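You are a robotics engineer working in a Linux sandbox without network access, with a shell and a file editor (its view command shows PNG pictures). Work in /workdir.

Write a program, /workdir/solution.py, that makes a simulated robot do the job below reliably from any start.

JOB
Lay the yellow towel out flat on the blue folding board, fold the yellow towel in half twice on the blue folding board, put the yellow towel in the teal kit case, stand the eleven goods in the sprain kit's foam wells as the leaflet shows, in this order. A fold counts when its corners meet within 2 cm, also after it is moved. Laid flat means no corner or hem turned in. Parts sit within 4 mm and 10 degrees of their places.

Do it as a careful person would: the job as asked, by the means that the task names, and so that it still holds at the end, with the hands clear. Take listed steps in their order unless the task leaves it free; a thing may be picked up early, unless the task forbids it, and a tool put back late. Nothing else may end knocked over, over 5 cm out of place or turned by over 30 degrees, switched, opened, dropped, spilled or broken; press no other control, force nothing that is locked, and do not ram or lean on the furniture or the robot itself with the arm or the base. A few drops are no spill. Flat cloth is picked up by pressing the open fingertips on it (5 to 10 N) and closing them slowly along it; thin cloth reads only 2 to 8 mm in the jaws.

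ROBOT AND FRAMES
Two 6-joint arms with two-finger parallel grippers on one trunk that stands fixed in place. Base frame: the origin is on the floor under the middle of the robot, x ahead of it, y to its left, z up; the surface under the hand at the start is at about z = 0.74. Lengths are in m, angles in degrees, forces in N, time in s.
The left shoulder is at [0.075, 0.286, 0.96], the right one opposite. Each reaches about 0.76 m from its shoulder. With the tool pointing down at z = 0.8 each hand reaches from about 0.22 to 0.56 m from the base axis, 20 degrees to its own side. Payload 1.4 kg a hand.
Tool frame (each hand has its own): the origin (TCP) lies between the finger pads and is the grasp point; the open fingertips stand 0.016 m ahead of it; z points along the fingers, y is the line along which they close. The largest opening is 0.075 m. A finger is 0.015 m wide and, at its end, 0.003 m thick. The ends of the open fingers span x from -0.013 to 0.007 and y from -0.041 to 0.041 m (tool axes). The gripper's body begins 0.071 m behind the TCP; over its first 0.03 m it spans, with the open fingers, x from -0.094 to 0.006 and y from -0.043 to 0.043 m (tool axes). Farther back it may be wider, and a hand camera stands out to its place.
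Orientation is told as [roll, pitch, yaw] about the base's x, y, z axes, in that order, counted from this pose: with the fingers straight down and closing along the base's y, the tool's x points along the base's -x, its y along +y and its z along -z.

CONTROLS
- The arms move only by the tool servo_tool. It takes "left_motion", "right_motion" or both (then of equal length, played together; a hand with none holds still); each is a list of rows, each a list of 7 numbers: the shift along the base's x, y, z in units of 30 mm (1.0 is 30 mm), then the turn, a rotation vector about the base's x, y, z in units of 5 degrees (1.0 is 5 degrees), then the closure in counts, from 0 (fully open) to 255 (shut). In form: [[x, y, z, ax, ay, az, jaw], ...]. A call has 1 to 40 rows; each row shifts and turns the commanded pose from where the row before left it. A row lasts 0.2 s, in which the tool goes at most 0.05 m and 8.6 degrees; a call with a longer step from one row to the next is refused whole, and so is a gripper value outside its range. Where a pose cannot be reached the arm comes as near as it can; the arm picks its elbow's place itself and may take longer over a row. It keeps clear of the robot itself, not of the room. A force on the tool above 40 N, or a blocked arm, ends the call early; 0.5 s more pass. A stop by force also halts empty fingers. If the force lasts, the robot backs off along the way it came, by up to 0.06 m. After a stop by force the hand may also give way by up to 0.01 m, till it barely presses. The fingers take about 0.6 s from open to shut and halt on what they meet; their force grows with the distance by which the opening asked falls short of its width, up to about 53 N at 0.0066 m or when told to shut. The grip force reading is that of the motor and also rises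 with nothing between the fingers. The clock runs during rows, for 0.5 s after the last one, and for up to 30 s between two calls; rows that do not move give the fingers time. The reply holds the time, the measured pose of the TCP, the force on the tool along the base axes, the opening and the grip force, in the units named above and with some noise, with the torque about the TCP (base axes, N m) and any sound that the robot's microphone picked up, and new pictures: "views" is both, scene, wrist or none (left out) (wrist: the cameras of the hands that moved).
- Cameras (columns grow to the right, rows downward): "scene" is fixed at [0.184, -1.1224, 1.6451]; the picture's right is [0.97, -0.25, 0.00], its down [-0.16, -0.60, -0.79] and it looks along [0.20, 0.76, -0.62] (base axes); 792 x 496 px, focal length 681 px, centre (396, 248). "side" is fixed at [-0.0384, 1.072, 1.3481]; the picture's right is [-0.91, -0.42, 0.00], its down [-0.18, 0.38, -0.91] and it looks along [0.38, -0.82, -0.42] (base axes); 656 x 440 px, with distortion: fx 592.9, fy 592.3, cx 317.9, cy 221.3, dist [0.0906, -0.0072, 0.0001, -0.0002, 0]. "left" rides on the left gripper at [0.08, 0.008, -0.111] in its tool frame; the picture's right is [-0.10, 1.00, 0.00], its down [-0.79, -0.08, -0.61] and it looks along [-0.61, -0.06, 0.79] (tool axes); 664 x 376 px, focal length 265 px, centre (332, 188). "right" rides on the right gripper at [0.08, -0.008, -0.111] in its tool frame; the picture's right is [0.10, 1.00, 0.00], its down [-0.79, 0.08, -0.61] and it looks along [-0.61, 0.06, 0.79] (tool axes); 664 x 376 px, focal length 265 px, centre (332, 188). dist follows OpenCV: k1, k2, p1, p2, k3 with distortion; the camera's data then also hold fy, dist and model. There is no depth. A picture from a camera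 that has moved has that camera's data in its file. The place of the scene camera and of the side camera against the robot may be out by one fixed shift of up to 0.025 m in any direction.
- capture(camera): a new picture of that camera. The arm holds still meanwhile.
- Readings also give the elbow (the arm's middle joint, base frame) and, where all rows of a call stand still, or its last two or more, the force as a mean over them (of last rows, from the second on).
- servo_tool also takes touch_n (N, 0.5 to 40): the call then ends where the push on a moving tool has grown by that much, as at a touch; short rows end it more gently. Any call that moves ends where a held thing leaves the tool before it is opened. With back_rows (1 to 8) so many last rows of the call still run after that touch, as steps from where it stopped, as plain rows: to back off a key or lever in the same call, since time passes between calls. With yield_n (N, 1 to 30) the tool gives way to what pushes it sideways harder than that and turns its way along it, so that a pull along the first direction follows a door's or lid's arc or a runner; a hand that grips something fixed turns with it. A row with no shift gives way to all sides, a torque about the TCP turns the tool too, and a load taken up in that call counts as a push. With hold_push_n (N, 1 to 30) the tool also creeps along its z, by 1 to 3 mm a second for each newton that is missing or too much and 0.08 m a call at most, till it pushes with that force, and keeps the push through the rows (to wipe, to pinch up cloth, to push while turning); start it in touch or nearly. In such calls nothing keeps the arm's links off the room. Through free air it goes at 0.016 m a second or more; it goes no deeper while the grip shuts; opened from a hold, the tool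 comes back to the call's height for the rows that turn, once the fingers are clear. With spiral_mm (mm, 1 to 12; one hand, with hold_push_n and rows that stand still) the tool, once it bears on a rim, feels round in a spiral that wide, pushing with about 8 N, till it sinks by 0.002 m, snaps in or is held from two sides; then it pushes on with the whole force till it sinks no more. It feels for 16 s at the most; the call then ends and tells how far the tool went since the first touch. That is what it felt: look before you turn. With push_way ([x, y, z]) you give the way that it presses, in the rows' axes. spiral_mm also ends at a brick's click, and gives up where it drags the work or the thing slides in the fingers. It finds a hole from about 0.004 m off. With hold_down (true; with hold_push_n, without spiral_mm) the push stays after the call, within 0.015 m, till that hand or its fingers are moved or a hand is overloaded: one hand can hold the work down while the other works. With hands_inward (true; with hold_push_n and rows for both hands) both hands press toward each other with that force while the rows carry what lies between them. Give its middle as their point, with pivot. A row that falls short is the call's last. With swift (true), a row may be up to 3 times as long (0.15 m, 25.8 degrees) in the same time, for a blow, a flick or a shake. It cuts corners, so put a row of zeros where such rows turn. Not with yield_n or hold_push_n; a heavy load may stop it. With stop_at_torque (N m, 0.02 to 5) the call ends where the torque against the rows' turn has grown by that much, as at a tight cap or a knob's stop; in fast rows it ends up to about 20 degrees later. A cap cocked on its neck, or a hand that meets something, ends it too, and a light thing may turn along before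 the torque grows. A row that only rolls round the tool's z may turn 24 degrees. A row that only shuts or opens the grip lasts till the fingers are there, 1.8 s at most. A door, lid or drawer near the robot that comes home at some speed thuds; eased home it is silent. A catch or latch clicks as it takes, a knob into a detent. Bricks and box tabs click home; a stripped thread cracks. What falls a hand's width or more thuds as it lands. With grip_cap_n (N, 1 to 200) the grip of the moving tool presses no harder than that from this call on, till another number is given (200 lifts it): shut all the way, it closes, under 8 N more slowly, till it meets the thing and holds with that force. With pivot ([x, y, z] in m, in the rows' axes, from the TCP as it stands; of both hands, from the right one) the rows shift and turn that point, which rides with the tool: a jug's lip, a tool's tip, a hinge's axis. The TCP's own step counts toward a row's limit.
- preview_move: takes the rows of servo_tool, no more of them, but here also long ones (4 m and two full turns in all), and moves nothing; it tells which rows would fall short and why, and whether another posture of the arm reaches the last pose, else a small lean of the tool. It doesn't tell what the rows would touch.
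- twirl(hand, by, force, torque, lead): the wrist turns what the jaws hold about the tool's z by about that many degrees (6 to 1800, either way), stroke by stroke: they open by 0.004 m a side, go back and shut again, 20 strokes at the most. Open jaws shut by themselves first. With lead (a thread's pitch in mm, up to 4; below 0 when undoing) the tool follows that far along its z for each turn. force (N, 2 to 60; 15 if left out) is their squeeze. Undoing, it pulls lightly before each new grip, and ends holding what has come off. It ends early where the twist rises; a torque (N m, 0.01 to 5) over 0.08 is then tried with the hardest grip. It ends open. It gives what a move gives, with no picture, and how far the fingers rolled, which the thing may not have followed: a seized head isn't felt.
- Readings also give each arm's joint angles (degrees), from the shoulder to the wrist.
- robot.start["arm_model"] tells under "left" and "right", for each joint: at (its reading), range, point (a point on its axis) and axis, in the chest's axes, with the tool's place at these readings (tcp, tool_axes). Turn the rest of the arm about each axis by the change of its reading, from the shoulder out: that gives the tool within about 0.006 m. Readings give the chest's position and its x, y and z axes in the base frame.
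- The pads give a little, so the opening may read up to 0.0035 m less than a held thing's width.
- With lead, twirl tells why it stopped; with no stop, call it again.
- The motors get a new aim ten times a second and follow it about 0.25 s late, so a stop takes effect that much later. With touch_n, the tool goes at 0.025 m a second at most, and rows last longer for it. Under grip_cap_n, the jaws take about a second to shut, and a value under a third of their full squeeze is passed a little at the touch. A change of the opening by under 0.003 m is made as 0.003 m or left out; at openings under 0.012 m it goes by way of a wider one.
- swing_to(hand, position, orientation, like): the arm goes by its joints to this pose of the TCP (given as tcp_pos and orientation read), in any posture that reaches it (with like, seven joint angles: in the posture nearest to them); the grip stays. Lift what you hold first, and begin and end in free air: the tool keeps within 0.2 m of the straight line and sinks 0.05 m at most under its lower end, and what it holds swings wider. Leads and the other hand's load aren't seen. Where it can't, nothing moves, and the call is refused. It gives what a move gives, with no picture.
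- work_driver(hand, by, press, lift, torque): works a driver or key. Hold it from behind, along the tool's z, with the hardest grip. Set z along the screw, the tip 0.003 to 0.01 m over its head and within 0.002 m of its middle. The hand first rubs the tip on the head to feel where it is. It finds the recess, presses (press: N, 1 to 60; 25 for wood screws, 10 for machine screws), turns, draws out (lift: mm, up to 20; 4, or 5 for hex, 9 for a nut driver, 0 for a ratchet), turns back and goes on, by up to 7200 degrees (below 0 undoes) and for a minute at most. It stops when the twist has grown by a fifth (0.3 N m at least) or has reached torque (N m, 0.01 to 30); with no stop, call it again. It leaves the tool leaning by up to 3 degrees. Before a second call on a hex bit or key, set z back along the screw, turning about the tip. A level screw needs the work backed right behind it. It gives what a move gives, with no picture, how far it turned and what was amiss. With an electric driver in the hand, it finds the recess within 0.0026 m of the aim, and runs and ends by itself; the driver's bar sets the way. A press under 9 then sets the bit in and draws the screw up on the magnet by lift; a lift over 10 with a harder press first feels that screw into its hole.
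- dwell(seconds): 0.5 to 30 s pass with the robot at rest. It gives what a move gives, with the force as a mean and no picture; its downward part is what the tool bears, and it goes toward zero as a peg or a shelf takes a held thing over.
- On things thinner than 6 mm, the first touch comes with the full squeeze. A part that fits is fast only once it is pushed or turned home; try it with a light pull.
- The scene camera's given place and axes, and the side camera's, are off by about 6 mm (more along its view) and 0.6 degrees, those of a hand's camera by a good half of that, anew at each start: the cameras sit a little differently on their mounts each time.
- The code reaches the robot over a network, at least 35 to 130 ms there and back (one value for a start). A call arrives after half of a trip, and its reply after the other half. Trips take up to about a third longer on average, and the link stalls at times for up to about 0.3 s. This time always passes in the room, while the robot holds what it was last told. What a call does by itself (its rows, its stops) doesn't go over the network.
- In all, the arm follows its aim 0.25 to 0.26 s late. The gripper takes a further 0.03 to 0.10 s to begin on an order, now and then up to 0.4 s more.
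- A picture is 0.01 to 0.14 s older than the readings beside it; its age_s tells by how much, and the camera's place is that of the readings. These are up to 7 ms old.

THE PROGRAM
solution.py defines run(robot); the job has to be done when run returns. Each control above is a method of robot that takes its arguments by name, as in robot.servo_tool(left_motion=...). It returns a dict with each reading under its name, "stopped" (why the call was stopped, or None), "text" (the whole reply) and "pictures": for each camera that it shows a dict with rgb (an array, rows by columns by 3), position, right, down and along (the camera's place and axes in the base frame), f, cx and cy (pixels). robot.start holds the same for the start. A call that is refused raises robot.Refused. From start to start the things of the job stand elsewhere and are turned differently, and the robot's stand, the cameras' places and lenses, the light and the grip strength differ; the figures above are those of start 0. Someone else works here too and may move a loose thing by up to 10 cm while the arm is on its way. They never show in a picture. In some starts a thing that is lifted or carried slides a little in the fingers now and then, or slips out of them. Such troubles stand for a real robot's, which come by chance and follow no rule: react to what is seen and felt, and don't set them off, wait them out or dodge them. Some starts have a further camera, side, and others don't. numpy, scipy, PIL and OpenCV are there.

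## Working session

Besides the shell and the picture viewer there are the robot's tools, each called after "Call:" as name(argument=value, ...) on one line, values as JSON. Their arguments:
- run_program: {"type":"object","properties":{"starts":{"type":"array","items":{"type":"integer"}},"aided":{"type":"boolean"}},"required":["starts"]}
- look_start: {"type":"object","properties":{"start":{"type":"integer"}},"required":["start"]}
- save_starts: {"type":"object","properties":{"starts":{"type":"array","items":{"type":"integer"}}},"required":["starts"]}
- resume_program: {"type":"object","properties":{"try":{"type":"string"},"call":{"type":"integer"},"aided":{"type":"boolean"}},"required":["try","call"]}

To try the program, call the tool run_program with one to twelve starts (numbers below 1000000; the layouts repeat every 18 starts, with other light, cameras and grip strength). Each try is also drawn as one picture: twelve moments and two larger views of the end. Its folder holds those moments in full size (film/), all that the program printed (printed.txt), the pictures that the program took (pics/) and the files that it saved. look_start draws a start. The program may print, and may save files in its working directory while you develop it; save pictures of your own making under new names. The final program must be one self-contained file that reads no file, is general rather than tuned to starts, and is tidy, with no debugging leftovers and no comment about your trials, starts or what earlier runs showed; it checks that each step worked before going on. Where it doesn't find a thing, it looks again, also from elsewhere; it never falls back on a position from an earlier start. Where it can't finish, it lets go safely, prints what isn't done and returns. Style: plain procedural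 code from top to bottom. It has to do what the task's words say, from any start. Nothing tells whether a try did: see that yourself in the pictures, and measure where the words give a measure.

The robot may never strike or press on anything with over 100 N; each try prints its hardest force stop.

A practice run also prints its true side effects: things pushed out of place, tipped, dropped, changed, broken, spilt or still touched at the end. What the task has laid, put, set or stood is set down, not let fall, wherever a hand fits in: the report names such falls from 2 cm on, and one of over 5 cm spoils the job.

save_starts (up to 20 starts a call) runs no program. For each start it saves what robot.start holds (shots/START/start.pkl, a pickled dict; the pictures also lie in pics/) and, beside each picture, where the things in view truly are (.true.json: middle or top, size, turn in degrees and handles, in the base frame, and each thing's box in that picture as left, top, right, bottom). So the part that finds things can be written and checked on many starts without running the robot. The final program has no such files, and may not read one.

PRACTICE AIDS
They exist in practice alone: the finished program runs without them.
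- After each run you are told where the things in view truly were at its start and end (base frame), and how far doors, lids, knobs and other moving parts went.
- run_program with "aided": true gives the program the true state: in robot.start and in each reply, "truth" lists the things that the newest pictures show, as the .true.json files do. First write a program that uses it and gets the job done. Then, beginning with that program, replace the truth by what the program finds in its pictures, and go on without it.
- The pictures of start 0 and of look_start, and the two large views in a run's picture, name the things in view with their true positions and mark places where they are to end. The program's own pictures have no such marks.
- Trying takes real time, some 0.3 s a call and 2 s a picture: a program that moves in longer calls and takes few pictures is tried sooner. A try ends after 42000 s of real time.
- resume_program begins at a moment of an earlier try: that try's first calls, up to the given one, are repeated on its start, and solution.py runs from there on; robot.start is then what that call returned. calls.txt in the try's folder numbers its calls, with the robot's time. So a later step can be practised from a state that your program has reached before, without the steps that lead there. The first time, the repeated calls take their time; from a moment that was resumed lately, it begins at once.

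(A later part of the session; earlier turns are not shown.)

Call:
run_program(starts=[18,19,21,23,24,26,27,28,29,30,31,33], aided=true)

```text
start 18: the program ran to its end; ended at 506 s after 251 calls; force stops 0; side effects: none; picture: runs/023_start18/film.png
truly, at the start (base frame, m): yellow towel middle [0.484, 0.161, 0.764], its own corners [[0.491, 0.249, 0.749], [0.431, 0.143, 0.748], [0.468, 0.025, 0.749], [0.57, 0.229, 0.75]], 35% lying open; blue folding board top [0.455, 0.2, 0.746], turned -90.0 degrees; teal kit case top [0.385, -0.151, 0.744], turned -89.0 degrees; teal kit case middle [0.447, -0.149, 0.752], turned -89.0 degrees; beige crepe bandage middle [0.335, -0.411, 0.765], turned -124.0 degrees; beige crepe bandage middle [0.637, -0.318, 0.765], turned -33.0 degrees; blue spray can middle [0.465, -0.419, 0.785], turned 43.0 degrees; green balm jar middle [0.61, -0.478, 0.76], turned 62.0 degrees; white strapping roll middle [0.647, -0.413, 0.752], turned 93.0 degrees; white strapping roll middle [0.44, -0.511, 0.752], turned 53.0 degrees; red plaster box middle [0.462, -0.343, 0.767], turned -37.0 degrees; pink saline vial middle [0.474, -0.294, 0.766], turned -7.0 degrees; pink saline vial middle [0.349, -0.358, 0.766], turned -178.0 degrees; pink saline vial middle [0.577, -0.366, 0.766], turned 151.0 degrees; pink saline vial middle [0.313, -0.471, 0.766], turned 5.0 degrees
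truly, at the end (base frame, m): yellow towel middle [0.484, 0.161, 0.764], its own corners [[0.491, 0.249, 0.749], [0.431, 0.143, 0.748], [0.468, 0.025, 0.749], [0.57, 0.229, 0.75]], 35% lying open; blue folding board top [0.455, 0.2, 0.746], turned -90.0 degrees; teal kit case top [0.385, -0.151, 0.744], turned -89.0 degrees; teal kit case middle [0.447, -0.149, 0.752], turned -89.0 degrees; beige crepe bandage middle [0.582, -0.068, 0.769], turned 166.0 degrees; beige crepe bandage middle [0.581, -0.119, 0.769], turned 22.0 degrees; blue spray can middle [0.583, -0.174, 0.789], turned 43.0 degrees; green balm jar middle [0.585, -0.227, 0.764], turned 70.0 degrees; white strapping roll middle [0.523, -0.121, 0.756], turned 156.0 degrees; white strapping roll middle [0.521, -0.069, 0.756], turned 55.0 degrees; red plaster box middle [0.523, -0.164, 0.771], turned -89.0 degrees; pink saline vial middle [0.539, -0.235, 0.77], turned -6.0 degrees; pink saline vial middle [0.51, -0.236, 0.77], turned 75.0 degrees; pink saline vial middle [0.51, -0.206, 0.77], turned 160.0 degrees; pink saline vial middle [0.54, -0.205, 0.77], turned 6.0 degrees

start 19: the program ran to its end; ended at 574 s after 268 calls; force stops 0; side effects: none; picture: runs/023_start19/film.png
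truly, at the start (base frame, m): yellow towel middle [0.399, 0.265, 0.766], its own corners [[0.364, 0.347, 0.749], [0.363, 0.227, 0.75], [0.472, 0.271, 0.754], [0.417, 0.357, 0.749]], 38% lying open; blue folding board top [0.405, 0.25, 0.746], turned -90.0 degrees; teal kit case top [0.328, -0.118, 0.744], turned -83.0 degrees; teal kit case middle [0.39, -0.111, 0.752], turned -83.0 degrees; beige crepe bandage middle [0.376, -0.329, 0.765], turned 164.0 degrees; beige crepe bandage middle [0.446, -0.394, 0.765], turned -107.0 degrees; blue spray can middle [0.242, -0.299, 0.785], turned 178.0 degrees; green balm jar middle [0.326, -0.433, 0.76], turned 59.0 degrees; white strapping roll middle [0.495, -0.287, 0.752], turned 64.0 degrees; white strapping roll middle [0.246, -0.373, 0.752], turned -144.0 degrees; red plaster box middle [0.629, -0.352, 0.767], turned 67.0 degrees; pink saline vial middle [0.619, -0.125, 0.766], turned -108.0 degrees; pink saline vial middle [0.704, -0.347, 0.766], turned -109.0 degrees; pink saline vial middle [0.548, -0.377, 0.766], turned 77.0 degrees; pink saline vial middle [0.604, -0.246, 0.766], turned -39.0 degrees
truly, at the end (base frame, m): yellow towel middle [0.399, 0.265, 0.766], its own corners [[0.364, 0.347, 0.749], [0.363, 0.227, 0.75], [0.472, 0.271, 0.754], [0.417, 0.357, 0.749]], 38% lying open; blue folding board top [0.405, 0.25, 0.746], turned -90.0 degrees; teal kit case top [0.328, -0.118, 0.744], turned -83.0 degrees; teal kit case middle [0.39, -0.111, 0.752], turned -83.0 degrees; beige crepe bandage middle [0.52, -0.07, 0.769], turned 170.0 degrees; beige crepe bandage middle [0.514, -0.016, 0.769], turned -101.0 degrees; blue spray can middle [0.528, -0.123, 0.789], turned 124.0 degrees; green balm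 jar middle [0.533, -0.176, 0.764], turned -146.0 degrees; white strapping roll middle [0.458, -0.024, 0.756], turned 92.0 degrees; white strapping roll middle [0.462, -0.076, 0.756], turned -89.0 degrees; red plaster box middle [0.469, -0.121, 0.771], turned 96.0 degrees; pink saline vial middle [0.457, -0.162, 0.77], turned -116.0 degrees; pink saline vial middle [0.461, -0.192, 0.77], turned -86.0 degrees; pink saline vial middle [0.489, -0.157, 0.77], turned 143.0 degrees; pink saline vial middle [0.492, -0.187, 0.77], turned 50.0 degrees
   call 72 stopped: stopped in row 4 (right hand): the held thing left the tool; the commanded pose is now the measured one

start 21: the program ran to its end; ended at 491 s after 243 calls; force stops 0; side effects: none; picture: runs/023_start21/film.png
truly, at the start (base frame, m): yellow towel middle [0.337, 0.341, 0.763], its own corners [[0.314, 0.432, 0.749], [0.291, 0.312, 0.748], [0.392, 0.185, 0.749], [0.41, 0.408, 0.749]], 43% lying open; blue folding board top [0.355, 0.35, 0.746], turned -90.0 degrees; teal kit case top [0.257, 0.024, 0.744], turned -89.0 degrees; teal kit case middle [0.319, 0.025, 0.752], turned -89.0 degrees; beige crepe bandage middle [0.177, -0.277, 0.765], turned 18.0 degrees; beige crepe bandage middle [0.466, -0.339, 0.765], turned 82.0 degrees; blue spray can middle [0.368, -0.284, 0.785], turned -136.0 degrees; green balm jar middle [0.306, -0.375, 0.76], turned -137.0 degrees; white strapping roll middle [0.456, -0.27, 0.752], turned 60.0 degrees; white strapping roll middle [0.324, -0.145, 0.752], turned 154.0 degrees; red plaster box middle [0.433, -0.204, 0.767], turned -81.0 degrees; pink saline vial middle [0.319, -0.212, 0.766], turned 92.0 degrees; pink saline vial middle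 [0.515, -0.24, 0.766], turned 150.0 degrees; pink saline vial middle [0.556, -0.28, 0.766], turned -105.0 degrees; pink saline vial middle [0.399, -0.372, 0.766], turned -7.0 degrees
truly, at the end (base frame, m): yellow towel middle [0.337, 0.341, 0.763], its own corners [[0.314, 0.432, 0.749], [0.291, 0.312, 0.748], [0.392, 0.185, 0.749], [0.41, 0.408, 0.749]], 43% lying open; blue folding board top [0.355, 0.35, 0.746], turned -90.0 degrees; teal kit case top [0.257, 0.024, 0.744], turned -89.0 degrees; teal kit case middle [0.32, 0.025, 0.752], turned -89.0 degrees; beige crepe bandage middle [0.454, 0.053, 0.769], turned 34.0 degrees; beige crepe bandage middle [0.452, 0.107, 0.769], turned 90.0 degrees; blue spray can middle [0.456, 0.001, 0.789], turned -134.0 degrees; green balm jar middle [0.457, -0.052, 0.764], turned -135.0 degrees; white strapping roll middle [0.393, 0.107, 0.756], turned 61.0 degrees; white strapping roll middle [0.395, 0.055, 0.756], turned 154.0 degrees; red plaster box middle [0.397, 0.008, 0.771], turned -89.0 degrees; pink saline vial middle [0.382, -0.063, 0.77], turned 87.0 degrees; pink saline vial middle [0.413, -0.061, 0.77], turned 152.0 degrees; pink saline vial middle [0.411, -0.03, 0.77], turned 1.0 degrees; pink saline vial middle [0.382, -0.032, 0.77], turned -7.0 degrees

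start 23: the program ran to its end; ended at 514 s after 235 calls; force stops 0; side effects: none; picture: runs/023_start23/film.png
truly, at the start (base frame, m): yellow towel middle [0.378, 0.231, 0.763], its own corners [[0.373, 0.321, 0.749], [0.329, 0.204, 0.749], [0.368, 0.112, 0.772], [0.458, 0.285, 0.749]], 34% lying open; blue folding board top [0.405, 0.2, 0.746], turned -90.0 degrees; teal kit case top [0.312, -0.127, 0.744], turned -90.0 degrees; teal kit case middle [0.375, -0.127, 0.752], turned -90.0 degrees; beige crepe bandage middle [0.223, -0.321, 0.765], turned 98.0 degrees; beige crepe bandage middle [0.442, -0.366, 0.765], turned -90.0 degrees; blue spray can middle [0.548, -0.344, 0.785], turned -57.0 degrees; green balm jar middle [0.308, -0.521, 0.76], turned 176.0 degrees; white strapping roll middle [0.318, -0.329, 0.752], turned -147.0 degrees; white strapping roll middle [0.393, -0.298, 0.752], turned -165.0 degrees; red plaster box middle [0.549, -0.423, 0.767], turned -6.0 degrees; pink saline vial middle [0.255, -0.459, 0.766], turned -81.0 degrees; pink saline vial middle [0.497, -0.354, 0.766], turned 143.0 degrees; pink saline vial middle [0.583, -0.271, 0.766], turned -25.0 degrees; pink saline vial middle [0.632, -0.263, 0.766], turned 38.0 degrees
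truly, at the end (base frame, m): yellow towel middle [0.378, 0.231, 0.763], its own corners [[0.373, 0.321, 0.749], [0.329, 0.204, 0.749], [0.368, 0.112, 0.772], [0.458, 0.285, 0.749]], 34% lying open; blue folding board top [0.405, 0.2, 0.746], turned -90.0 degrees; teal kit case top [0.312, -0.127, 0.744], turned -90.0 degrees; teal kit case middle [0.375, -0.127, 0.752], turned -90.0 degrees; beige crepe bandage middle [0.511, -0.102, 0.769], turned -37.0 degrees; beige crepe bandage middle [0.511, -0.048, 0.769], turned -77.0 degrees; blue spray can middle [0.51, -0.155, 0.789], turned -144.0 degrees; green balm jar middle [0.509, -0.208, 0.764], turned 175.0 degrees; white strapping roll middle [0.452, -0.103, 0.756], turned -119.0 degrees; white strapping roll middle [0.452, -0.049, 0.756], turned -143.0 degrees; red plaster box middle [0.452, -0.146, 0.771], turned 90.0 degrees; pink saline vial middle [0.465, -0.216, 0.77], turned -50.0 degrees; pink saline vial middle [0.467, -0.184, 0.77], turned 158.0 degrees; pink saline vial middle [0.436, -0.185, 0.77], turned -25.0 degrees; pink saline vial middle [0.436, -0.216, 0.77], turned 39.0 degrees

start 24: the program ran to its end; ended at 750 s after 375 calls; force stops 0; side effects: none; picture: runs/023_start24/film.png
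truly, at the start (base frame, m): yellow towel middle [0.496, 0.319, 0.767], its own corners [[0.468, 0.394, 0.749], [0.47, 0.284, 0.749], [0.556, 0.2, 0.796], [0.539, 0.406, 0.749]], 37% lying open; blue folding board top [0.455, 0.3, 0.746], turned -90.0 degrees; teal kit case top [0.424, -0.032, 0.744], turned -90.0 degrees; teal kit case middle [0.487, -0.032, 0.752], turned -90.0 degrees; beige crepe bandage middle [0.486, -0.387, 0.765], turned 67.0 degrees; beige crepe bandage middle [0.61, -0.195, 0.765], turned -18.0 degrees; blue spray can middle [0.571, -0.401, 0.785], turned -25.0 degrees; green balm jar middle [0.379, -0.392, 0.76], turned 169.0 degrees; white strapping roll middle [0.435, -0.207, 0.752], turned -123.0 degrees; white strapping roll middle [0.338, -0.23, 0.752], turned -73.0 degrees; red plaster box middle [0.603, -0.313, 0.767], turned 149.0 degrees; pink saline vial middle [0.314, -0.359, 0.766], turned 30.0 degrees; pink saline vial middle [0.506, -0.25, 0.766], turned -140.0 degrees; pink saline vial middle [0.53, -0.301, 0.766], turned -74.0 degrees; pink saline vial middle [0.427, -0.281, 0.766], turned 111.0 degrees
truly, at the end (base frame, m): yellow towel middle [0.496, 0.319, 0.767], its own corners [[0.468, 0.394, 0.749], [0.47, 0.284, 0.749], [0.556, 0.2, 0.796], [0.539, 0.406, 0.749]], 37% lying open; blue folding board top [0.455, 0.3, 0.746], turned -90.0 degrees; teal kit case top [0.424, -0.031, 0.744], turned -89.0 degrees; teal kit case middle [0.487, -0.03, 0.752], turned -89.0 degrees; beige crepe bandage middle [0.62, -0.003, 0.769], turned 65.0 degrees; beige crepe bandage middle [0.621, 0.05, 0.769], turned 19.0 degrees; blue spray can middle [0.622, -0.056, 0.789], turned -27.0 degrees; green balm jar middle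 [0.623, -0.109, 0.764], turned 167.0 degrees; white strapping roll middle [0.561, -0.002, 0.756], turned -121.0 degrees; white strapping roll middle [0.563, 0.048, 0.756], turned -66.0 degrees; red plaster box middle [0.566, -0.047, 0.772], turned 90.0 degrees; pink saline vial middle [0.549, -0.119, 0.77], turned 15.0 degrees; pink saline vial middle [0.579, -0.118, 0.77], turned -141.0 degrees; pink saline vial middle [0.578, -0.087, 0.77], turned -73.0 degrees; pink saline vial middle [0.549, -0.088, 0.77], turned 111.0 degrees
   call 61 stopped: stopped in row 6 (right hand): the held thing left the tool; the commanded pose is now the measured one

start 26: the program ran to its end; ended at 493 s after 226 calls; force stops 0; side effects: none; picture: runs/023_start26/film.png
truly, at the start (base frame, m): yellow towel middle [0.353, 0.254, 0.764], its own corners [[0.352, 0.348, 0.749], [0.3, 0.232, 0.749], [0.345, 0.116, 0.749], [0.429, 0.313, 0.749]], 34% lying open; blue folding board top [0.355, 0.25, 0.746], turned -90.0 degrees; teal kit case top [0.275, -0.091, 0.744], turned -89.0 degrees; teal kit case middle [0.337, -0.09, 0.752], turned -89.0 degrees; beige crepe bandage middle [0.226, -0.282, 0.765], turned -110.0 degrees; beige crepe bandage middle [0.297, -0.349, 0.765], turned -16.0 degrees; blue spray can middle [0.568, -0.32, 0.785], turned -39.0 degrees; green balm jar middle [0.461, -0.493, 0.76], turned 81.0 degrees; white strapping roll middle [0.334, -0.453, 0.752], turned 60.0 degrees; white strapping roll middle [0.401, -0.396, 0.752], turned 0.0 degrees; red plaster box middle [0.465, -0.293, 0.767], turned 28.0 degrees; pink saline vial middle [0.318, -0.246, 0.766], turned -135.0 degrees; pink saline vial middle [0.4, -0.255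, 0.766], turned 14.0 degrees; pink saline vial middle [0.528, -0.235, 0.766], turned 1.0 degrees; pink saline vial middle [0.25, -0.485, 0.766], turned 96.0 degrees
truly, at the end (base frame, m): yellow towel middle [0.353, 0.254, 0.764], its own corners [[0.352, 0.348, 0.749], [0.3, 0.232, 0.749], [0.345, 0.116, 0.749], [0.429, 0.313, 0.749]], 34% lying open; blue folding board top [0.355, 0.25, 0.746], turned -90.0 degrees; teal kit case top [0.275, -0.091, 0.744], turned -89.0 degrees; teal kit case middle [0.337, -0.09, 0.752], turned -89.0 degrees; beige crepe bandage middle [0.471, -0.06, 0.769], turned 123.0 degrees; beige crepe bandage middle [0.47, -0.009, 0.769], turned -15.0 degrees; blue spray can middle [0.473, -0.115, 0.789], turned -38.0 degrees; green balm jar middle [0.474, -0.167, 0.764], turned 82.0 degrees; white strapping roll middle [0.412, -0.064, 0.756], turned 117.0 degrees; white strapping roll middle [0.411, -0.008, 0.756], turned 39.0 degrees; red plaster box middle [0.413, -0.106, 0.771], turned 91.0 degrees; pink saline vial middle [0.399, -0.146, 0.77], turned -140.0 degrees; pink saline vial middle [0.429, -0.175, 0.77], turned 15.0 degrees; pink saline vial middle [0.429, -0.144, 0.77], turned 17.0 degrees; pink saline vial middle [0.401, -0.177, 0.77], turned 97.0 degrees

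start 27: the program ran to its end; ended at 424 s after 205 calls; force stops 0; side effects: none; picture: runs/023_start27/film.png
truly, at the start (base frame, m): yellow towel middle [0.484, 0.253, 0.764], its own corners [[0.482, 0.336, 0.749], [0.431, 0.223, 0.749], [0.489, 0.122, 0.753], [0.547, 0.31, 0.749]], 35% lying open; blue folding board top [0.455, 0.3, 0.746], turned -90.0 degrees; teal kit case top [0.365, -0.081, 0.744], turned -89.0 degrees; teal kit case middle [0.427, -0.08, 0.752], turned -89.0 degrees; beige crepe bandage middle [0.284, -0.276, 0.765], turned -137.0 degrees; beige crepe bandage middle [0.505, -0.276, 0.765], turned -102.0 degrees; blue spray can middle [0.666, -0.255, 0.785], turned 173.0 degrees; green balm jar middle [0.397, -0.31, 0.76], turned 124.0 degrees; white strapping roll middle [0.585, -0.311, 0.752], turned 12.0 degrees; white strapping roll middle [0.593, -0.402, 0.752], turned 104.0 degrees; red plaster box middle [0.724, -0.347, 0.767], turned -92.0 degrees; pink saline vial middle [0.688, -0.06, 0.766], turned -113.0 degrees; pink saline vial middle [0.564, -0.257, 0.766], turned 85.0 degrees; pink saline vial middle [0.656, -0.126, 0.766], turned 51.0 degrees; pink saline vial middle [0.526, -0.397, 0.766], turned -16.0 degrees
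truly, at the end (base frame, m): yellow towel middle [0.484, 0.253, 0.764], its own corners [[0.482, 0.336, 0.749], [0.431, 0.223, 0.749], [0.489, 0.122, 0.753], [0.547, 0.31, 0.749]], 35% lying open; blue folding board top [0.455, 0.3, 0.746], turned -90.0 degrees; teal kit case top [0.364, -0.082, 0.744], turned -89.0 degrees; teal kit case middle [0.426, -0.081, 0.752], turned -89.0 degrees; beige crepe bandage middle [0.56, -0.052, 0.769], turned -143.0 degrees; beige crepe bandage middle [0.56, -0.001, 0.769], turned -102.0 degrees; blue spray can middle [0.562, -0.106, 0.789], turned 174.0 degrees; green balm jar middle [0.561, -0.159, 0.764], turned 124.0 degrees; white strapping roll middle [0.501, -0.002, 0.756], turned 31.0 degrees; white strapping roll middle [0.504, -0.054, 0.756], turned 78.0 degrees; red plaster box middle [0.503, -0.099, 0.771], turned -89.0 degrees; pink saline vial middle [0.489, -0.169, 0.77], turned -113.0 degrees; pink saline vial middle [0.519, -0.137, 0.77], turned 135.0 degrees; pink saline vial middle [0.488, -0.138, 0.77], turned 36.0 degrees; pink saline vial middle [0.518, -0.168, 0.77], turned -9.0 degrees

start 28: the program ran to its end; ended at 535 s after 266 calls; force stops 0; side effects: none; picture: runs/023_start28/film.png
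truly, at the start (base frame, m): yellow towel middle [0.434, 0.375, 0.764], its own corners [[0.446, 0.458, 0.749], [0.378, 0.359, 0.748], [0.427, 0.231, 0.765], [0.513, 0.412, 0.75]], 40% lying open; blue folding board top [0.455, 0.35, 0.746], turned -90.0 degrees; teal kit case top [0.391, 0.009, 0.744], turned -92.0 degrees; teal kit case middle [0.453, 0.007, 0.752], turned -92.0 degrees; beige crepe bandage middle [0.329, -0.176, 0.765], turned -111.0 degrees; beige crepe bandage middle [0.737, -0.314, 0.765], turned -101.0 degrees; blue spray can middle [0.495, -0.386, 0.785], turned 24.0 degrees; green balm jar middle [0.537, -0.314, 0.76], turned -156.0 degrees; white strapping roll middle [0.42, -0.219, 0.752], turned -122.0 degrees; white strapping roll middle [0.343, -0.346, 0.752], turned 118.0 degrees; red plaster box middle [0.573, -0.155, 0.767], turned -109.0 degrees; pink saline vial middle [0.486, -0.174, 0.766], turned -161.0 degrees; pink saline vial middle [0.58, -0.253, 0.766], turned -77.0 degrees; pink saline vial middle [0.398, -0.281, 0.766], turned -13.0 degrees; pink saline vial middle [0.597, -0.301, 0.766], turned 36.0 degrees
truly, at the end (base frame, m): yellow towel middle [0.434, 0.375, 0.764], its own corners [[0.446, 0.458, 0.749], [0.378, 0.359, 0.748], [0.427, 0.231, 0.765], [0.513, 0.412, 0.75]], 40% lying open; blue folding board top [0.455, 0.35, 0.746], turned -90.0 degrees; teal kit case top [0.391, 0.009, 0.744], turned -92.0 degrees; teal kit case middle [0.454, 0.007, 0.752], turned -92.0 degrees; beige crepe bandage middle [0.591, 0.081, 0.769], turned -109.0 degrees; beige crepe bandage middle [0.589, 0.028, 0.769], turned -106.0 degrees; blue spray can middle [0.588, -0.027, 0.789], turned 20.0 degrees; green balm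 jar middle [0.587, -0.077, 0.764], turned -160.0 degrees; white strapping roll middle [0.532, 0.084, 0.756], turned -124.0 degrees; white strapping roll middle [0.529, 0.031, 0.756], turned 113.0 degrees; red plaster box middle [0.53, -0.015, 0.771], turned -92.0 degrees; pink saline vial middle [0.541, -0.086, 0.77], turned -164.0 degrees; pink saline vial middle [0.513, -0.054, 0.77], turned -79.0 degrees; pink saline vial middle [0.543, -0.055, 0.77], turned -15.0 degrees; pink saline vial middle [0.512, -0.084, 0.77], turned 50.0 degrees

start 29: the program ran to its end; ended at 695 s after 329 calls; force stops 0; side effects: none; picture: runs/023_start29/film.png
truly, at the start (base frame, m): yellow towel middle [0.378, 0.362, 0.763], its own corners [[0.383, 0.45, 0.749], [0.322, 0.344, 0.748], [0.375, 0.213, 0.773], [0.442, 0.389, 0.749]], 41% lying open; blue folding board top [0.355, 0.3, 0.746], turned -90.0 degrees; teal kit case top [0.261, -0.03, 0.744], turned -92.0 degrees; teal kit case middle [0.324, -0.032, 0.752], turned -92.0 degrees; beige crepe bandage middle [0.218, -0.318, 0.765], turned 152.0 degrees; beige crepe bandage middle [0.558, -0.207, 0.765], turned -103.0 degrees; blue spray can middle [0.54, -0.282, 0.785], turned -133.0 degrees; green balm jar middle [0.22, -0.401, 0.76], turned -111.0 degrees; white strapping roll middle [0.323, -0.216, 0.752], turned 178.0 degrees; white strapping roll middle [0.356, -0.347, 0.752], turned 10.0 degrees; red plaster box middle [0.404, -0.249, 0.767], turned 78.0 degrees; pink saline vial middle [0.274, -0.325, 0.766], turned 89.0 degrees; pink saline vial middle [0.556, -0.356, 0.766], turned -94.0 degrees; pink saline vial middle [0.424, -0.206, 0.766], turned 92.0 degrees; pink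 saline vial middle [0.482, -0.22, 0.766], turned 152.0 degrees
truly, at the end (base frame, m): yellow towel middle [0.378, 0.362, 0.763], its own corners [[0.383, 0.45, 0.749], [0.322, 0.344, 0.748], [0.375, 0.213, 0.773], [0.442, 0.389, 0.749]], 41% lying open; blue folding board top [0.355, 0.3, 0.746], turned -90.0 degrees; teal kit case top [0.262, -0.03, 0.744], turned -92.0 degrees; teal kit case middle [0.324, -0.032, 0.752], turned -92.0 degrees; beige crepe bandage middle [0.461, -0.011, 0.769], turned 120.0 degrees; beige crepe bandage middle [0.463, 0.043, 0.769], turned -53.0 degrees; blue spray can middle [0.459, -0.064, 0.789], turned -136.0 degrees; green balm jar middle [0.456, -0.116, 0.764], turned -114.0 degrees; white strapping roll middle [0.403, 0.045, 0.756], turned 177.0 degrees; white strapping roll middle [0.4, -0.008, 0.756], turned 38.0 degrees; red plaster box middle [0.399, -0.051, 0.771], turned -92.0 degrees; pink saline vial middle [0.413, -0.124, 0.77], turned 86.0 degrees; pink saline vial middle [0.383, -0.123, 0.77], turned 169.0 degrees; pink saline vial middle [0.414, -0.093, 0.77], turned 94.0 degrees; pink saline vial middle [0.384, -0.092, 0.77], turned 151.0 degrees

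start 30: the program ran to its end; ended at 465 s after 227 calls; force stops 0; side effects: none; picture: runs/023_start30/film.png
truly, at the start (base frame, m): yellow towel middle [0.428, 0.218, 0.764], its own corners [[0.422, 0.302, 0.749], [0.379, 0.187, 0.749], [0.433, 0.085, 0.76], [0.487, 0.279, 0.749]], 34% lying open; blue folding board top [0.405, 0.25, 0.746], turned -90.0 degrees; teal kit case top [0.353, -0.082, 0.744], turned -95.0 degrees; teal kit case middle [0.415, -0.088, 0.752], turned -95.0 degrees; beige crepe bandage middle [0.273, -0.335, 0.765], turned -30.0 degrees; beige crepe bandage middle [0.363, -0.347, 0.765], turned 2.0 degrees; blue spray can middle [0.586, -0.354, 0.785], turned 73.0 degrees; green balm jar middle [0.376, -0.271, 0.76], turned -166.0 degrees; white strapping roll middle [0.415, -0.428, 0.752], turned 14.0 degrees; white strapping roll middle [0.439, -0.279, 0.752], turned -84.0 degrees; red plaster box middle [0.281, -0.455, 0.767], turned 29.0 degrees; pink saline vial middle [0.497, -0.301, 0.766], turned 160.0 degrees; pink saline vial middle [0.64, -0.319, 0.766], turned 159.0 degrees; pink saline vial middle [0.27, -0.277, 0.766], turned 96.0 degrees; pink saline vial middle [0.49, -0.256, 0.766], turned -85.0 degrees
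truly, at the end (base frame, m): yellow towel middle [0.428, 0.218, 0.764], its own corners [[0.422, 0.302, 0.749], [0.379, 0.187, 0.749], [0.433, 0.085, 0.76], [0.487, 0.279, 0.749]], 34% lying open; blue folding board top [0.405, 0.25, 0.746], turned -90.0 degrees; teal kit case top [0.353, -0.082, 0.744], turned -95.0 degrees; teal kit case middle [0.415, -0.088, 0.752], turned -95.0 degrees; beige crepe bandage middle [0.558, -0.022, 0.769], turned -50.0 degrees; beige crepe bandage middle [0.551, -0.075, 0.769], turned -5.0 degrees; blue spray can middle [0.547, -0.128, 0.789], turned 67.0 degrees; green balm jar middle [0.541, -0.181, 0.764], turned -172.0 degrees; white strapping roll middle [0.498, -0.018, 0.756], turned 4.0 degrees; white strapping roll middle [0.494, -0.07, 0.756], turned -67.0 degrees; red plaster box middle [0.49, -0.114, 0.771], turned 85.0 degrees; pink saline vial middle [0.467, -0.182, 0.77], turned -20.0 degrees; pink saline vial middle [0.47, -0.151, 0.77], turned 153.0 degrees; pink saline vial middle [0.497, -0.183, 0.77], turned 91.0 degrees; pink saline vial middle [0.501, -0.154, 0.77], turned -91.0 degrees

start 31: the program ran to its end; ended at 256 s after 132 calls; force stops 0; side effects: none; picture: runs/023_start31/film.png
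truly, at the start (base frame, m): yellow towel middle [0.4, 0.268, 0.766], its own corners [[0.416, 0.35, 0.749], [0.349, 0.249, 0.748], [0.385, 0.146, 0.749], [0.476, 0.313, 0.75]], 37% lying open; blue folding board top [0.455, 0.25, 0.746], turned -90.0 degrees; teal kit case top [0.381, -0.102, 0.744], turned -87.0 degrees; teal kit case middle [0.443, -0.098, 0.752], turned -87.0 degrees; beige crepe bandage middle [0.428, -0.355, 0.765], turned 169.0 degrees; beige crepe bandage middle [0.336, -0.297, 0.765], turned -94.0 degrees; blue spray can middle [0.56, -0.351, 0.785], turned -151.0 degrees; green balm jar middle [0.295, -0.361, 0.76], turned -105.0 degrees; white strapping roll middle [0.42, -0.268, 0.752], turned -110.0 degrees; white strapping roll middle [0.518, -0.463, 0.752], turned -44.0 degrees; red plaster box middle [0.773, -0.393, 0.767], turned -15.0 degrees; pink saline vial middle [0.548, -0.252, 0.766], turned -74.0 degrees; pink saline vial middle [0.411, -0.426, 0.766], turned 146.0 degrees; pink saline vial middle [0.64, -0.323, 0.766], turned 37.0 degrees; pink saline vial middle [0.476, -0.298, 0.766], turned -127.0 degrees
truly, at the end (base frame, m): yellow towel middle [0.4, 0.268, 0.766], its own corners [[0.416, 0.35, 0.749], [0.349, 0.249, 0.748], [0.385, 0.146, 0.749], [0.476, 0.313, 0.75]], 37% lying open; blue folding board top [0.455, 0.25, 0.746], turned -90.0 degrees; teal kit case top [0.381, -0.102, 0.744], turned -87.0 degrees; teal kit case middle [0.443, -0.098, 0.752], turned -87.0 degrees; beige crepe bandage middle [0.572, -0.012, 0.769], turned 171.0 degrees; beige crepe bandage middle [0.576, -0.066, 0.769], turned -91.0 degrees; blue spray can middle [0.58, -0.118, 0.789], turned -148.0 degrees; green balm jar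 middle [0.584, -0.171, 0.764], turned -141.0 degrees; white strapping roll middle [0.519, -0.07, 0.756], turned -108.0 degrees; white strapping roll middle [0.514, -0.014, 0.756], turned -42.0 degrees; red plaster box middle [0.773, -0.393, 0.767], turned -15.0 degrees; pink saline vial middle [0.548, -0.252, 0.766], turned -74.0 degrees; pink saline vial middle [0.411, -0.426, 0.766], turned 146.0 degrees; pink saline vial middle [0.64, -0.323, 0.766], turned 37.0 degrees; pink saline vial middle [0.476, -0.298, 0.766], turned -127.0 degrees

start 33: the program ran to its end; ended at 434 s after 217 calls; force stops 0; side effects: none; picture: runs/023_start33/film.png
truly, at the start (base frame, m): yellow towel middle [0.308, 0.282, 0.765], its own corners [[0.291, 0.38, 0.749], [0.263, 0.255, 0.749], [0.355, 0.172, 0.763], [0.352, 0.377, 0.749]], 36% lying open; blue folding board top [0.355, 0.3, 0.746], turned -90.0 degrees; teal kit case top [0.306, -0.038, 0.744], turned -89.0 degrees; teal kit case middle [0.369, -0.037, 0.752], turned -89.0 degrees; beige crepe bandage middle [0.45, -0.248, 0.765], turned 81.0 degrees; beige crepe bandage middle [0.236, -0.427, 0.765], turned 3.0 degrees; blue spray can middle [0.673, -0.307, 0.785], turned 80.0 degrees; green balm jar middle [0.31, -0.366, 0.76], turned 15.0 degrees; white strapping roll middle [0.592, -0.328, 0.752], turned -39.0 degrees; white strapping roll middle [0.309, -0.287, 0.752], turned 47.0 degrees; red plaster box middle [0.568, -0.234, 0.767], turned -89.0 degrees; pink saline vial middle [0.398, -0.203, 0.766], turned -97.0 degrees; pink saline vial middle [0.467, -0.367, 0.766], turned 115.0 degrees; pink saline vial middle [0.373, -0.437, 0.766], turned 175.0 degrees; pink saline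 vial middle [0.186, -0.257, 0.766], turned -180.0 degrees
truly, at the end (base frame, m): yellow towel middle [0.308, 0.282, 0.765], its own corners [[0.291, 0.38, 0.749], [0.263, 0.255, 0.749], [0.355, 0.172, 0.763], [0.352, 0.377, 0.749]], 36% lying open; blue folding board top [0.355, 0.3, 0.746], turned -90.0 degrees; teal kit case top [0.306, -0.038, 0.744], turned -89.0 degrees; teal kit case middle [0.369, -0.037, 0.752], turned -89.0 degrees; beige crepe bandage middle [0.504, -0.01, 0.769], turned 83.0 degrees; beige crepe bandage middle [0.501, 0.045, 0.769], turned 4.0 degrees; blue spray can middle [0.504, -0.062, 0.789], turned 81.0 degrees; green balm jar middle [0.506, -0.115, 0.764], turned 17.0 degrees; white strapping roll middle [0.443, 0.043, 0.756], turned 31.0 degrees; white strapping roll middle [0.446, -0.01, 0.756], turned 63.0 degrees; red plaster box middle [0.446, -0.055, 0.771], turned -89.0 degrees; pink saline vial middle [0.46, -0.092, 0.77], turned -96.0 degrees; pink saline vial middle [0.462, -0.122, 0.77], turned 116.0 degrees; pink saline vial middle [0.431, -0.094, 0.77], turned 176.0 degrees; pink saline vial middle [0.432, -0.124, 0.77], turned 174.0 degrees
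```

```bash
cd /workdir; for s in 31 18 19 24 29; do echo "== $s"; uniq runs/023_start$s/dev.txt | cut -c1-520; done
```

```text
== 31
s1+9 s2+2 
0ban t-35 c1.4 g3 #7 see [-5,-2,0]0/0 w41 |11 [1,1,-1]11/12 |11 [0,1,-1]1/2 OUT[4,-2,12] |11 [0,2,-1]10/10 |11 [0,1,-1]12/13 |11 [1,1,-1]0/1 in =>  ok  [1,1,0]0/0 t55 r4 
1ban t-32 c1.1 g10 #32 see [-2,-1,0]0/0 w41 |11 [0,1,-1]12/12 |11 [0,1,0]0/1 in =>  ok  [0,2,0]0/0 t84 r5 
2jar t-27 c0.6 g14 #47 see [-1,1,0]0/0 w38 |11 [-3,-1,2]11/11 |11 [-3,1,4]1/2 in =>  ok  [-1,2,0]0/0 t113 r7 
3can t-29 c0.9 g18 #62 see [0,0,0]0/0 w34 |11 [-1,0,1]11/11 |11 [-1,0,-1]3/1 in =>  ok  [-1,1,0]0/0 t142 r9 
4rol t-25 c0.7 g22 #78 see [-2,-1,0]0/0 w41 |10 [-1,0,2]12/13 |11 [0,-1,1]2/2 OUT[6,-2,15] |11 [-1,-1,1]11/10 |10 [-1,-1,2]0/3 in =>  ok  [0,0,0]0/0 t188 r13 
5rol t-22 c0.6 g28 #99 see [0,-1,0]0/0 w38 |11 [-1,-1,2]12/12 |11 [-2,-1,2]1/3 OUT[4,-4,16] |11 [-2,-1,2]12/10 |11 [-2,-1,1]1/3 OUT[3,0,16] |11 [-2,-2,2]12/8 |11 [-1,0,1]0/4 in =>  ok  [-2,3,0]0/0 t250 r18 Traceback (most recent call last):
  File "solution.py", line 8, in run
    stand_goods();P('DONE')
    ~~~~~~~~~~~^^
  File "/workdir/tmp/all.py", line 2239, in stand_goods
    plan = plan_for(min(set(range(len(WELLS))) - S.filled))
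  File "<string>", line 9, in <lambda>
  File "<string>", line 27, in _
  File "/workdir/tmp/all.py", line 1995, in plan_for
    raise Stuck(f"there is no way to take the {WELLS[index][0]}")
<run_path>.Stuck: there is no way to take the box

== 18
s1+8 s2+1 s3+1 s4+1 see [0,-2,0]0/0 w41 knock 10.917591534754967 NEW6 bandage [361,-436] [-2,2,0]0/0 m0.60 NEW6 jar [613,-481] [2,-1,0]0/0 m0.69 NEW6 can [466,-421] [-1,1,0]0/0 m0.51 NEW6 roll [647,-414] [-1,0,0]0/0 m0.60 NEW6 box [463,-344] [0,1,0]0/0 m0.74 NEW6 vial [343,-357] [0,1,0]90/90 m0.67 NEW6 vial [314,-474] [-1,0,0]0/0 m0.54 NEW6 vial [475,-296] [0,0,0]0/0 m0.56 NEW6 vial [580,-368] [2,0,0]0/0 m0.54 NEW7 bandage [632,-321] [-6,-1,0]0/0 m0.74 NEW7 roll [440,-512] [-2,2,0]0/0 m0.68 
0ban t-32 c1.0 g8 #26 see [-4,0,0]0/0 w41 |11 [0,1,-1]11/11 |11 [-1,1,-1]1/1 in =>  ok  [-1,1,0]0/0 t92 r5 
1ban t-35 c1.2 g12 #44 see [-2,1,0]0/0 w41 |11 [0,1,-1]11/12 |11 [-1,-1,0]0/1 in =>  ok  [0,0,0]0/0 t126 r7 
2jar t-35 c1.2 g16 #62 see [-3,-2,0]0/0 w38 |11 [-2,1,1]11/12 |11 [-3,1,2]1/2 in =>  ok  [-1,2,0]0/0 t159 r10 
3can t-29 c0.8 g20 #79 see [-1,1,0]0/0 w34 |11 [-1,0,0]11/11 |11 [-2,0,1]1/1 in =>  ok  [-1,1,0]0/0 t187 r11 
4rol t-25 c0.7 g24 #94 see [-2,-2,0]0/0 w41 |10 [-2,-1,3]12/13 |11 [-1,-1,1]1/4 OUT[3,-6,16] |11 [-2,-1,2]12/10 |10 [-1,-1,1]0/4 in =>  ok  [1,1,0]0/0 t238 r15 
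5rol t-37 c1.7 g30 #121 see [-6,-1,0]0/0 w40 |11 [-1,-1,0]12/13 |11 [0,1,0]1/3 OUT[4,-3,14] |11 [0,1,0]11/9 |11 [-2,-3,1]0/5 in =>  ok  [-1,0,0]0/0 t285 r19 
6box t-22 c0.6 g36 #142 see [0,0,0]0/0 w22 |11 [0,0,0]12/12 |11 [-1,0,0]0/0 in =>  ok  [0,-1,0]0/0 t314 r21 
7via t-25 c0.5 g40 #160 see [-3,-2,0]0/0 w15 |11 [-2,-1,1]15/16 |11 [-2,0,1]1/1 in =>  ok  [-1,1,0]0/0 t343 r23 
8via t-17 c0.4 g44 #175 see [0,1,0]0/0 w15 |11 [0,0,-1]16/16 |11 [-1,1,-1]1/1 in =>  ok  [1,0,0]0/0 t375 r25 
9via t-22 c0.5 g48 #191 see [-1,-1,0]0/0 w15 |10 [0,1,0]16/16 |10 [-1,0,1]1/1 in =>  ok  [-1,2,0]0/0 t406 r27 
10via* t-75 c4.9 g52 #207 see [-2,1,0]90/90 w15 |00 [0,0,0]86/89 
10via* t-57 c1.2 g55 #219 see [-1,-1,0]90/90 w15 |00 [-1,-1,-3]4/0 
10via t-17 c0.5 g58 #231 see [0,-1,0]0/0 w15 |10 [-2,0,2]16/16 |10 [-1,1,2]0/2 in =>  ok  [0,1,0]0/0 t495 r33 => rol ok +1 [-1,0,0]0/0 t502 r34 DONE
== 19
s1+10 s2+1 see [-2,-2,-1]0/0 w38 knock 9.121713940723998 NEW4 bandage [442,-393] [-1,-1,0]0/0 m0.89 NEW4 bandage [372,-329] [-1,-1,0]0/0 m0.69 NEW4 jar [336,-392] [1,-3,1]0/89 m0.57 NEW4 can [238,-298] [-1,0,0]0/0 m0.58 NEW4 roll [243,-372] [0,0,0]0/0 m0.80 NEW4 roll [491,-286] [0,0,0]0/0 m0.45 NEW4 box [625,-352] [-1,-1,0]0/0 m0.71 NEW4 vial [545,-376] [0,0,0]0/0 m0.59 NEW4 vial [700,-347] [-1,-1,0]0/0 m0.66 NEW4 vial [602,-244] [1,1,0]0/0 m0.58 NEW5 roll [178,283] ? m0.59 NEW6 vial [616,-124] [1,1,0]0/0 m0.62 
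0ban t-25 c0.4 g7 #24 see [-2,-1,0]0/0 w41 |11 [0,1,-1]12/11 |11 [0,-1,-1]1/1 in =>  ok  [1,0,0]0/0 t87 r5 
1ban t-22 c0.5 g11 #39 GONE11 roll [178,283] ? see [-1,-1,0]0/0 w41 |11 [0,1,-1]11/12 |11 [0,-1,-1]0/1 in =>  ok  [1,1,0]0/0 t116 r7 
2jar t-17 c0.5 g15 #55 see [-8,0,1]0/89 w50 MISSED(the fingers did not close on the good) NEW16 jar [339,-386] [1,-2,1]0/89 m0.60 
2jar t-17 c0.4 g17 #66 see [-7,-3,1]0/89 w38 {#72 4 (right hand): the held thing left the tool; the comma} MISSED(a good has slipped out) NEW21 jar [378,-373] [0,-1,0]90/89 m0.70 
2jar* t37 c1.3 g22 #81 see [-4,-2,0]90/89 w38 |00 [-1,2,2]1/1 
2jar t-17 c0.1 g25 #93 see [0,0,-1]0/0 w38 |11 [-1,-1,0]11/11 |11 [-1,0,1]0/1 in =>  ok  [0,2,0]0/0 t232 r15 
3can t-19 c0.4 g29 #108 see [0,1,0]0/0 w34 |11 [0,0,0]10/11 |11 [-1,0,0]1/1 in =>  ok  [-1,1,0]0/0 t265 r17 
4rol t-4 c0.4 g33 #126 see ? w0 MISSED(the fingers did not close on the good) NEW34 roll [259,-438] [0,-1,0]0/0 m0.47 
4rol t-4 c0.4 g35 #135 see [0,0,0]0/0 w41 |11 [0,0,0]12/12 |10 [0,0,0]0/1 in =>  ok  [0,2,-3]0/7 t319 r20 
5rol t-4 c0.8 g39 #150 see [-1,-1,0]0/0 w41 |11 [-1,-1,0]11/12 |11 [0,-1,0]1/2 OUT[3,-1,14] |11 [0,-1,0]12/14 |11 [0,-1,2]1/2 in =>  ok  [0,0,0]0/0 t363 r24 
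6box t-29 c1.1 g45 #172 see [-3,-2,0]0/0 w21 |11 [0,-1,-1]12/12 |11 [-2,0,1]1/1 in =>  ok  [-1,1,0]0/0 t399 r26 
7via t-19 c0.4 g49 #189 see [0,0,0]0/0 w15 |11 [-1,0,0]15/16 |11 [0,-2,1]1/1 OUT[1,1,14] |11 [0,-4,2]17/17 |11 [0,-1,2]0/1 in =>  ok  [-2,0,0]0/0 t452 r30 
8via t-25 c0.6 g55 #215 see [-1,-1,0]0/0 w15 |11 [0,-1,0]15/17 |10 [0,-3,2]0/2 in =>  ok  [-1,-1,0]0/0 t491 r33 
9via t-32 c1.1 g59 #231 see [0,0,0]0/0 w15 |10 [0,1,0]15/16 |10 [-1,1,0]1/1 in =>  ok  [0,2,0]0/0 t530 r36 
10via t-45 c2.3 g63 #249 see [-2,-1,0]0/0 w15 |00 [-1,1,-1]16/16 |00 [2,1,-1]1/1 in =>  ok  [0,1,0]0/0 t565 r38 DONE
== 24
s1+10 s2+0 s3+1 
0ban t-50 c2.8 g4 #9 see [0,0,0]0/0 w41 |11 [1,1,-1]11/12 |11 [0,0,0]0/0 in =>  ok  [0,1,0]0/0 t48 r3 
1ban t-45 c2.3 g8 #24 see [-2,-1,0]0/0 w41 |11 [0,0,-1]13/13 |11 [1,0,0]0/0 in =>  ok  [2,1,0]0/0 t79 r5 
2jar t-35 c1.1 g12 #39 see [-2,-1,0]0/0 w38 |11 [1,0,0]11/11 |11 [-2,0,1]1/2 in =>  ok  [-1,2,0]0/0 t112 r7 
3can t-40 c1.7 g16 #55 see [-1,1,0]0/0 w34 {#61 6 (right hand): the held thing left the tool; the comma} MISSED(a good has slipped out) NEW18 can [564,-397] [-3,4,0]0/0 m0.75 
3can t-40 c1.8 g19 #66 see [1,0,0]0/0 w34 |10 [-1,-1,1]11/11 |11 [-2,0,1]0/1 in =>  ok  [0,1,0]0/0 t173 r10 
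4rol t-37 c1.8 g24 #83 see [0,-1,0]0/0 w39 |10 [0,0,0]13/13 |10 [-1,-1,1]1/5 in =>  ok  [0,2,0]0/0 t208 r13 
5rol t-32 c1.3 g28 #99 see [-1,0,0]0/0 w40 |11 [0,-1,1]13/12 |11 [-1,-2,1]1/4 in =>  ok  [2,0,0]0/0 t238 r15 
6box t-32 c1.5 g32 #115 see [0,0,0]0/0 w21 |11 [-1,0,1]12/14 |11 [-1,0,-10]2/3 in =>  LOOSE +3 [-3,1,-4]7/57 t282 r18 
6box t-32 c1.3 g39 #137 see [0,2,-4]7/57 w21 |11 [-8,2,14]8/73 |11 [-5,-2,15]11/65 |11 [-8,0,14]3/74 OUT[12,10,28] |11 ? |00 ? |00 ? OUT[13,1,23] MISSED(a good does not go into its well) {#164 [('joint 3 at its end (1 is at the shoulder)', '0.005')]} {#165 [('joint 3 at its end (1 is at the shoulder)', '0.029')]} {#166 [('joint 3 at its end (1 is at the shoulder)', '0.031')]} {#167 [('joint 3 at its end (1 is at the shoulder)', '0.045')]} {#168 [('joint 3 at its end (1 is at the shoulder)', '0.047')]} |00 ? {#170 [
6box t-29 c1.2 g48 #174 MISSED(there is no room for the fingers) 
6box t-47 c4.2 g50 #178 GONE50 box [321,-333] [-8,2,7]0/90 MISSED(a good is not where it was) NEW51 box [324,-334] [-4,1,7]0/90 m0.67 
6box* t-12 c0.3 g52 #182 see [10,12,7]0/90 w0 MISSED(the fingers did not close on the good) NEW54 box [324,-335] [-6,3,7]0/90 m0.57 
6box* t-12 c0.4 g55 #193 MISSED(the fingers did not close on the good) NEW56 box [325,-335] [-7,3,7]0/90 m0.56 
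6box* t-12 c0.4 g57 #204 MISSED(the fingers did not close on the good) NEW58 box [330,-334] [-7,4,7]0/90 m0.52 
6box* t-12 c0.5 g59 #212 MISSED(there is no room for the fingers) 
6box* t4 c0.7 g61 #216 see [-6,1,7]0/90 w21 |00 [-5,6,11]0/90 
6box t-29 c1.1 g65 #230 see [-6,6,7]0/90 w21 |11 [-9,-2,6]13/99 |11 [-8,-1,-3]1/90 OUT[7,0,4] |11 [-7,-1,-4]12/97 |11 [-7,0,-3]1/88 in =>  ok +1 [-6,-1,-2]0/111 t517 r34 
7via t-27 c0.7 g72 #255 see [0,0,0]0/0 w15 |11 [0,1,-1]15/15 |11 [-1,0,0]1/1 in =>  ok  [0,1,0]0/0 t549 r37 
8via t-27 c0.7 g76 #272 see [-1,0,0]0/0 w15 |11 [-1,0,0]15/15 |10 [-2,1,0]1/2 in =>  ok  [-1,1,0]0/0 t577 r38 
9via t-22 c0.5 g80 #287 see [0,-1,0]0/0 w15 |10 [1,1,-1]15/15 |10 [-1,1,0]0/1 in =>  ok  [-1,1,0]0/0 t608 r40 
10via t-22 c0.5 g84 #305 see [1,-1,0]0/0 w15 |10 [1,1,-1]14/15 |00 [0,1,0]1/2 OUT[4,-3,14] |10 [2,1,-1]17/17 |00 [-1,1,0]0/1 in =>  ok  [-1,1,0]0/0 t654 r44 =>  LOOSE +3 [-3,0,2]7/111 t670 r44 
6box t-37 c1.9 g94 #335 see [-3,0,2]7/111 w21 |00 [-5,1,1]12/127 |00 [-9,1,2]1/121 in =>  LOOSE +3 [-2,2,0]3/114 t708 r47 
6box t-29 c1.4 g101 #356 see [-5,1,0]3/114 w21 |00 [1,-1,0]9/117 |00 [-3,0,0]2/113 in =>  ok  [-3,0,-1]0/110 t736 r50 DONE
== 29
s1+8 NEW1 bandage [200,-312] [-20,5,0]0/0 m0.41 s2+2 s3+1 see [0,-1,0]0/0 w39 knock 9.232620804978264 NEW5 bandage [558,-207] [-2,1,0]0/0 m0.76 NEW5 bandage [218,-317] [-1,1,0]0/0 m0.74 NEW5 can [541,-282] [0,2,0]0/0 m0.69 NEW5 roll [323,-215] [-2,1,0]0/0 m0.74 NEW5 roll [356,-347] [-1,1,0]0/0 m0.70 NEW5 box [437,-311] [0,0,0]0/0 m0.67 NEW5 vial [425,-205] [-1,2,0]0/0 m0.60 NEW5 vial [484,-220] [0,2,0]0/0 m0.64 NEW5 vial [272,-325] [-3,0,0]0/0 m0.62 NEW5 vial [557,-357] [0,1,0]0/0 m0.61 NEW7 jar [219,-401] [-2,-1,0
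0ban t-22 c0.5 g8 #26 see [-4,0,0]0/0 w41 |11 [-1,-1,0]11/12 |11 [-2,-1,0]1/2 in =>  ok  [-1,1,0]0/0 t96 r6 
1ban t4 c0.9 g12 #41 see [-2,1,0]0/0 w41 |11 [0,1,2]10/11 |11 [-1,3,3]2/2 in =>  ok  [0,2,0]0/0 t129 r8 
2jar t-17 c0.5 g16 #56 see [0,-2,0]0/0 w38 |11 [1,0,1]13/14 |11 [0,0,1]0/1 in =>  ok  [1,1,0]0/0 t163 r10 
3can t-14 c0.2 g20 #72 see [0,-1,0]0/0 w34 |11 [-1,0,0]11/12 |11 [-1,1,2]1/1 in =>  ok  [0,2,0]0/0 t193 r12 
4rol t-4 c0.5 g24 #88 see [0,0,0]0/0 w41 |11 [0,0,1]12/13 |10 [1,-1,2]0/1 in =>  ok  [0,0,0]0/0 t228 r14 
5rol t-4 c0.5 g28 #103 see [0,-2,0]0/0 w41 |11 [1,0,0]12/12 |11 [0,-1,1]1/2 OUT[5,0,15] |11 [0,0,1]12/13 |10 [0,-1,1]1/2 OUT[2,3,15] |11 [0,-1,1]12/11 |11 [0,0,0]1/2 OUT[4,2,15] |11 [0,0,1]12/12 |11 [1,-2,3]1/2 in =>  ok  [1,1,0]0/0 t300 r20 
6box t-22 c0.6 g38 #139 see [-1,-2,0]0/0 w21 |11 [-1,0,0]12/12 |11 [-1,0,0]0/1 in =>  ok  [0,0,0]0/0 t332 r22 
7via t-14 c0.3 g42 #156 see [-1,1,0]0/0 w15 |11 [-1,0,0]15/16 |11 [1,-2,2]1/1 in =>  ok  [0,0,0]0/0 t366 r25 
8via t-12 c0.3 g46 #172 see [-1,-1,0]0/0 w15 |11 [0,0,2]16/17 |11 [-1,-1,1]1/2 OUT[4,-1,16] |11 [-1,-1,1]15/16 |10 [-1,0,0]0/1 in =>  ok  [0,1,0]0/0 t410 r28 
9via t-17 c0.3 g52 #193 see [-2,-1,0]0/0 w15 |10 [-1,1,2]15/16 |10 [-5,1,7]6/18 OUT[-2,0,10] |10 [-10,-1,5]13/12 |10 [-11,0,9]0/32 OUT[12,2,23] |10 [-15,-1,5]14/16 |10 [-12,0,9]2/29 OUT[-1,0,13] |10 [-16,-1,5]15/15 |10 [-17,0,9]1/38 OUT[8,1,22] MISSED(a good does not go into its well) |00 [-8,-13,7]1/37 GONE62 roll [621,-392] ? 
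9via t-14 c0.3 g63 #232 see [1,-2,0]0/0 w15 |10 [1,1,0]15/15 |10 [-1,0,0]0/0 in =>  ok  [-1,1,0]0/0 t530 r37 
10via t-17 c0.9 g67 #247 see [-11,-18,18]0/90 w0 MISSED(the fingers did not close on the good) NEW68 vial [376,-360] [-2,-4,0]90/90 m0.73 
10via* t-57 c1.4 g69 #256 see [-3,-2,0]90/90 w15 |00 [-1,-4,0]3/2 
10via t-17 c0.5 g72 #268 see [0,-3,0]0/0 w15 |10 [-1,0,1]15/15 |00 [-2,0,1]0/0 in =>  ok  [-1,1,0]0/0 t608 r42 => rol ok +1 [0,0,0]0/0 t614 r42 => rol ok +1 [1,0,0]0/0 t617 r42 =>  LOOSE +3 [-1,1,5]16/14 t624 r42 =>  ok  [-1,1,0]0/0 t624 r42 =>  ok  [-1,1,0]0/0 t624 r42 =>  ok  [1,1,0]0/0 t624 r42 =>  ok  [-1,1,0]0/0 t624 r42 
7via* t-40 c1.2 g82 #297 see [-5,-3,5]16/14 w15 |00 [-1,-3,-1]6/8 
7via t-12 c2.6 g85 #309 see [0,-2,0]0/0 w15 |10 [-1,0,0]16/16 |00 [0,0,0]0/2 in =>  ok  [-1,1,0]0/0 t680 r46 => rol ok +1 [1,0,0]0/0 t687 r46 DONE
```

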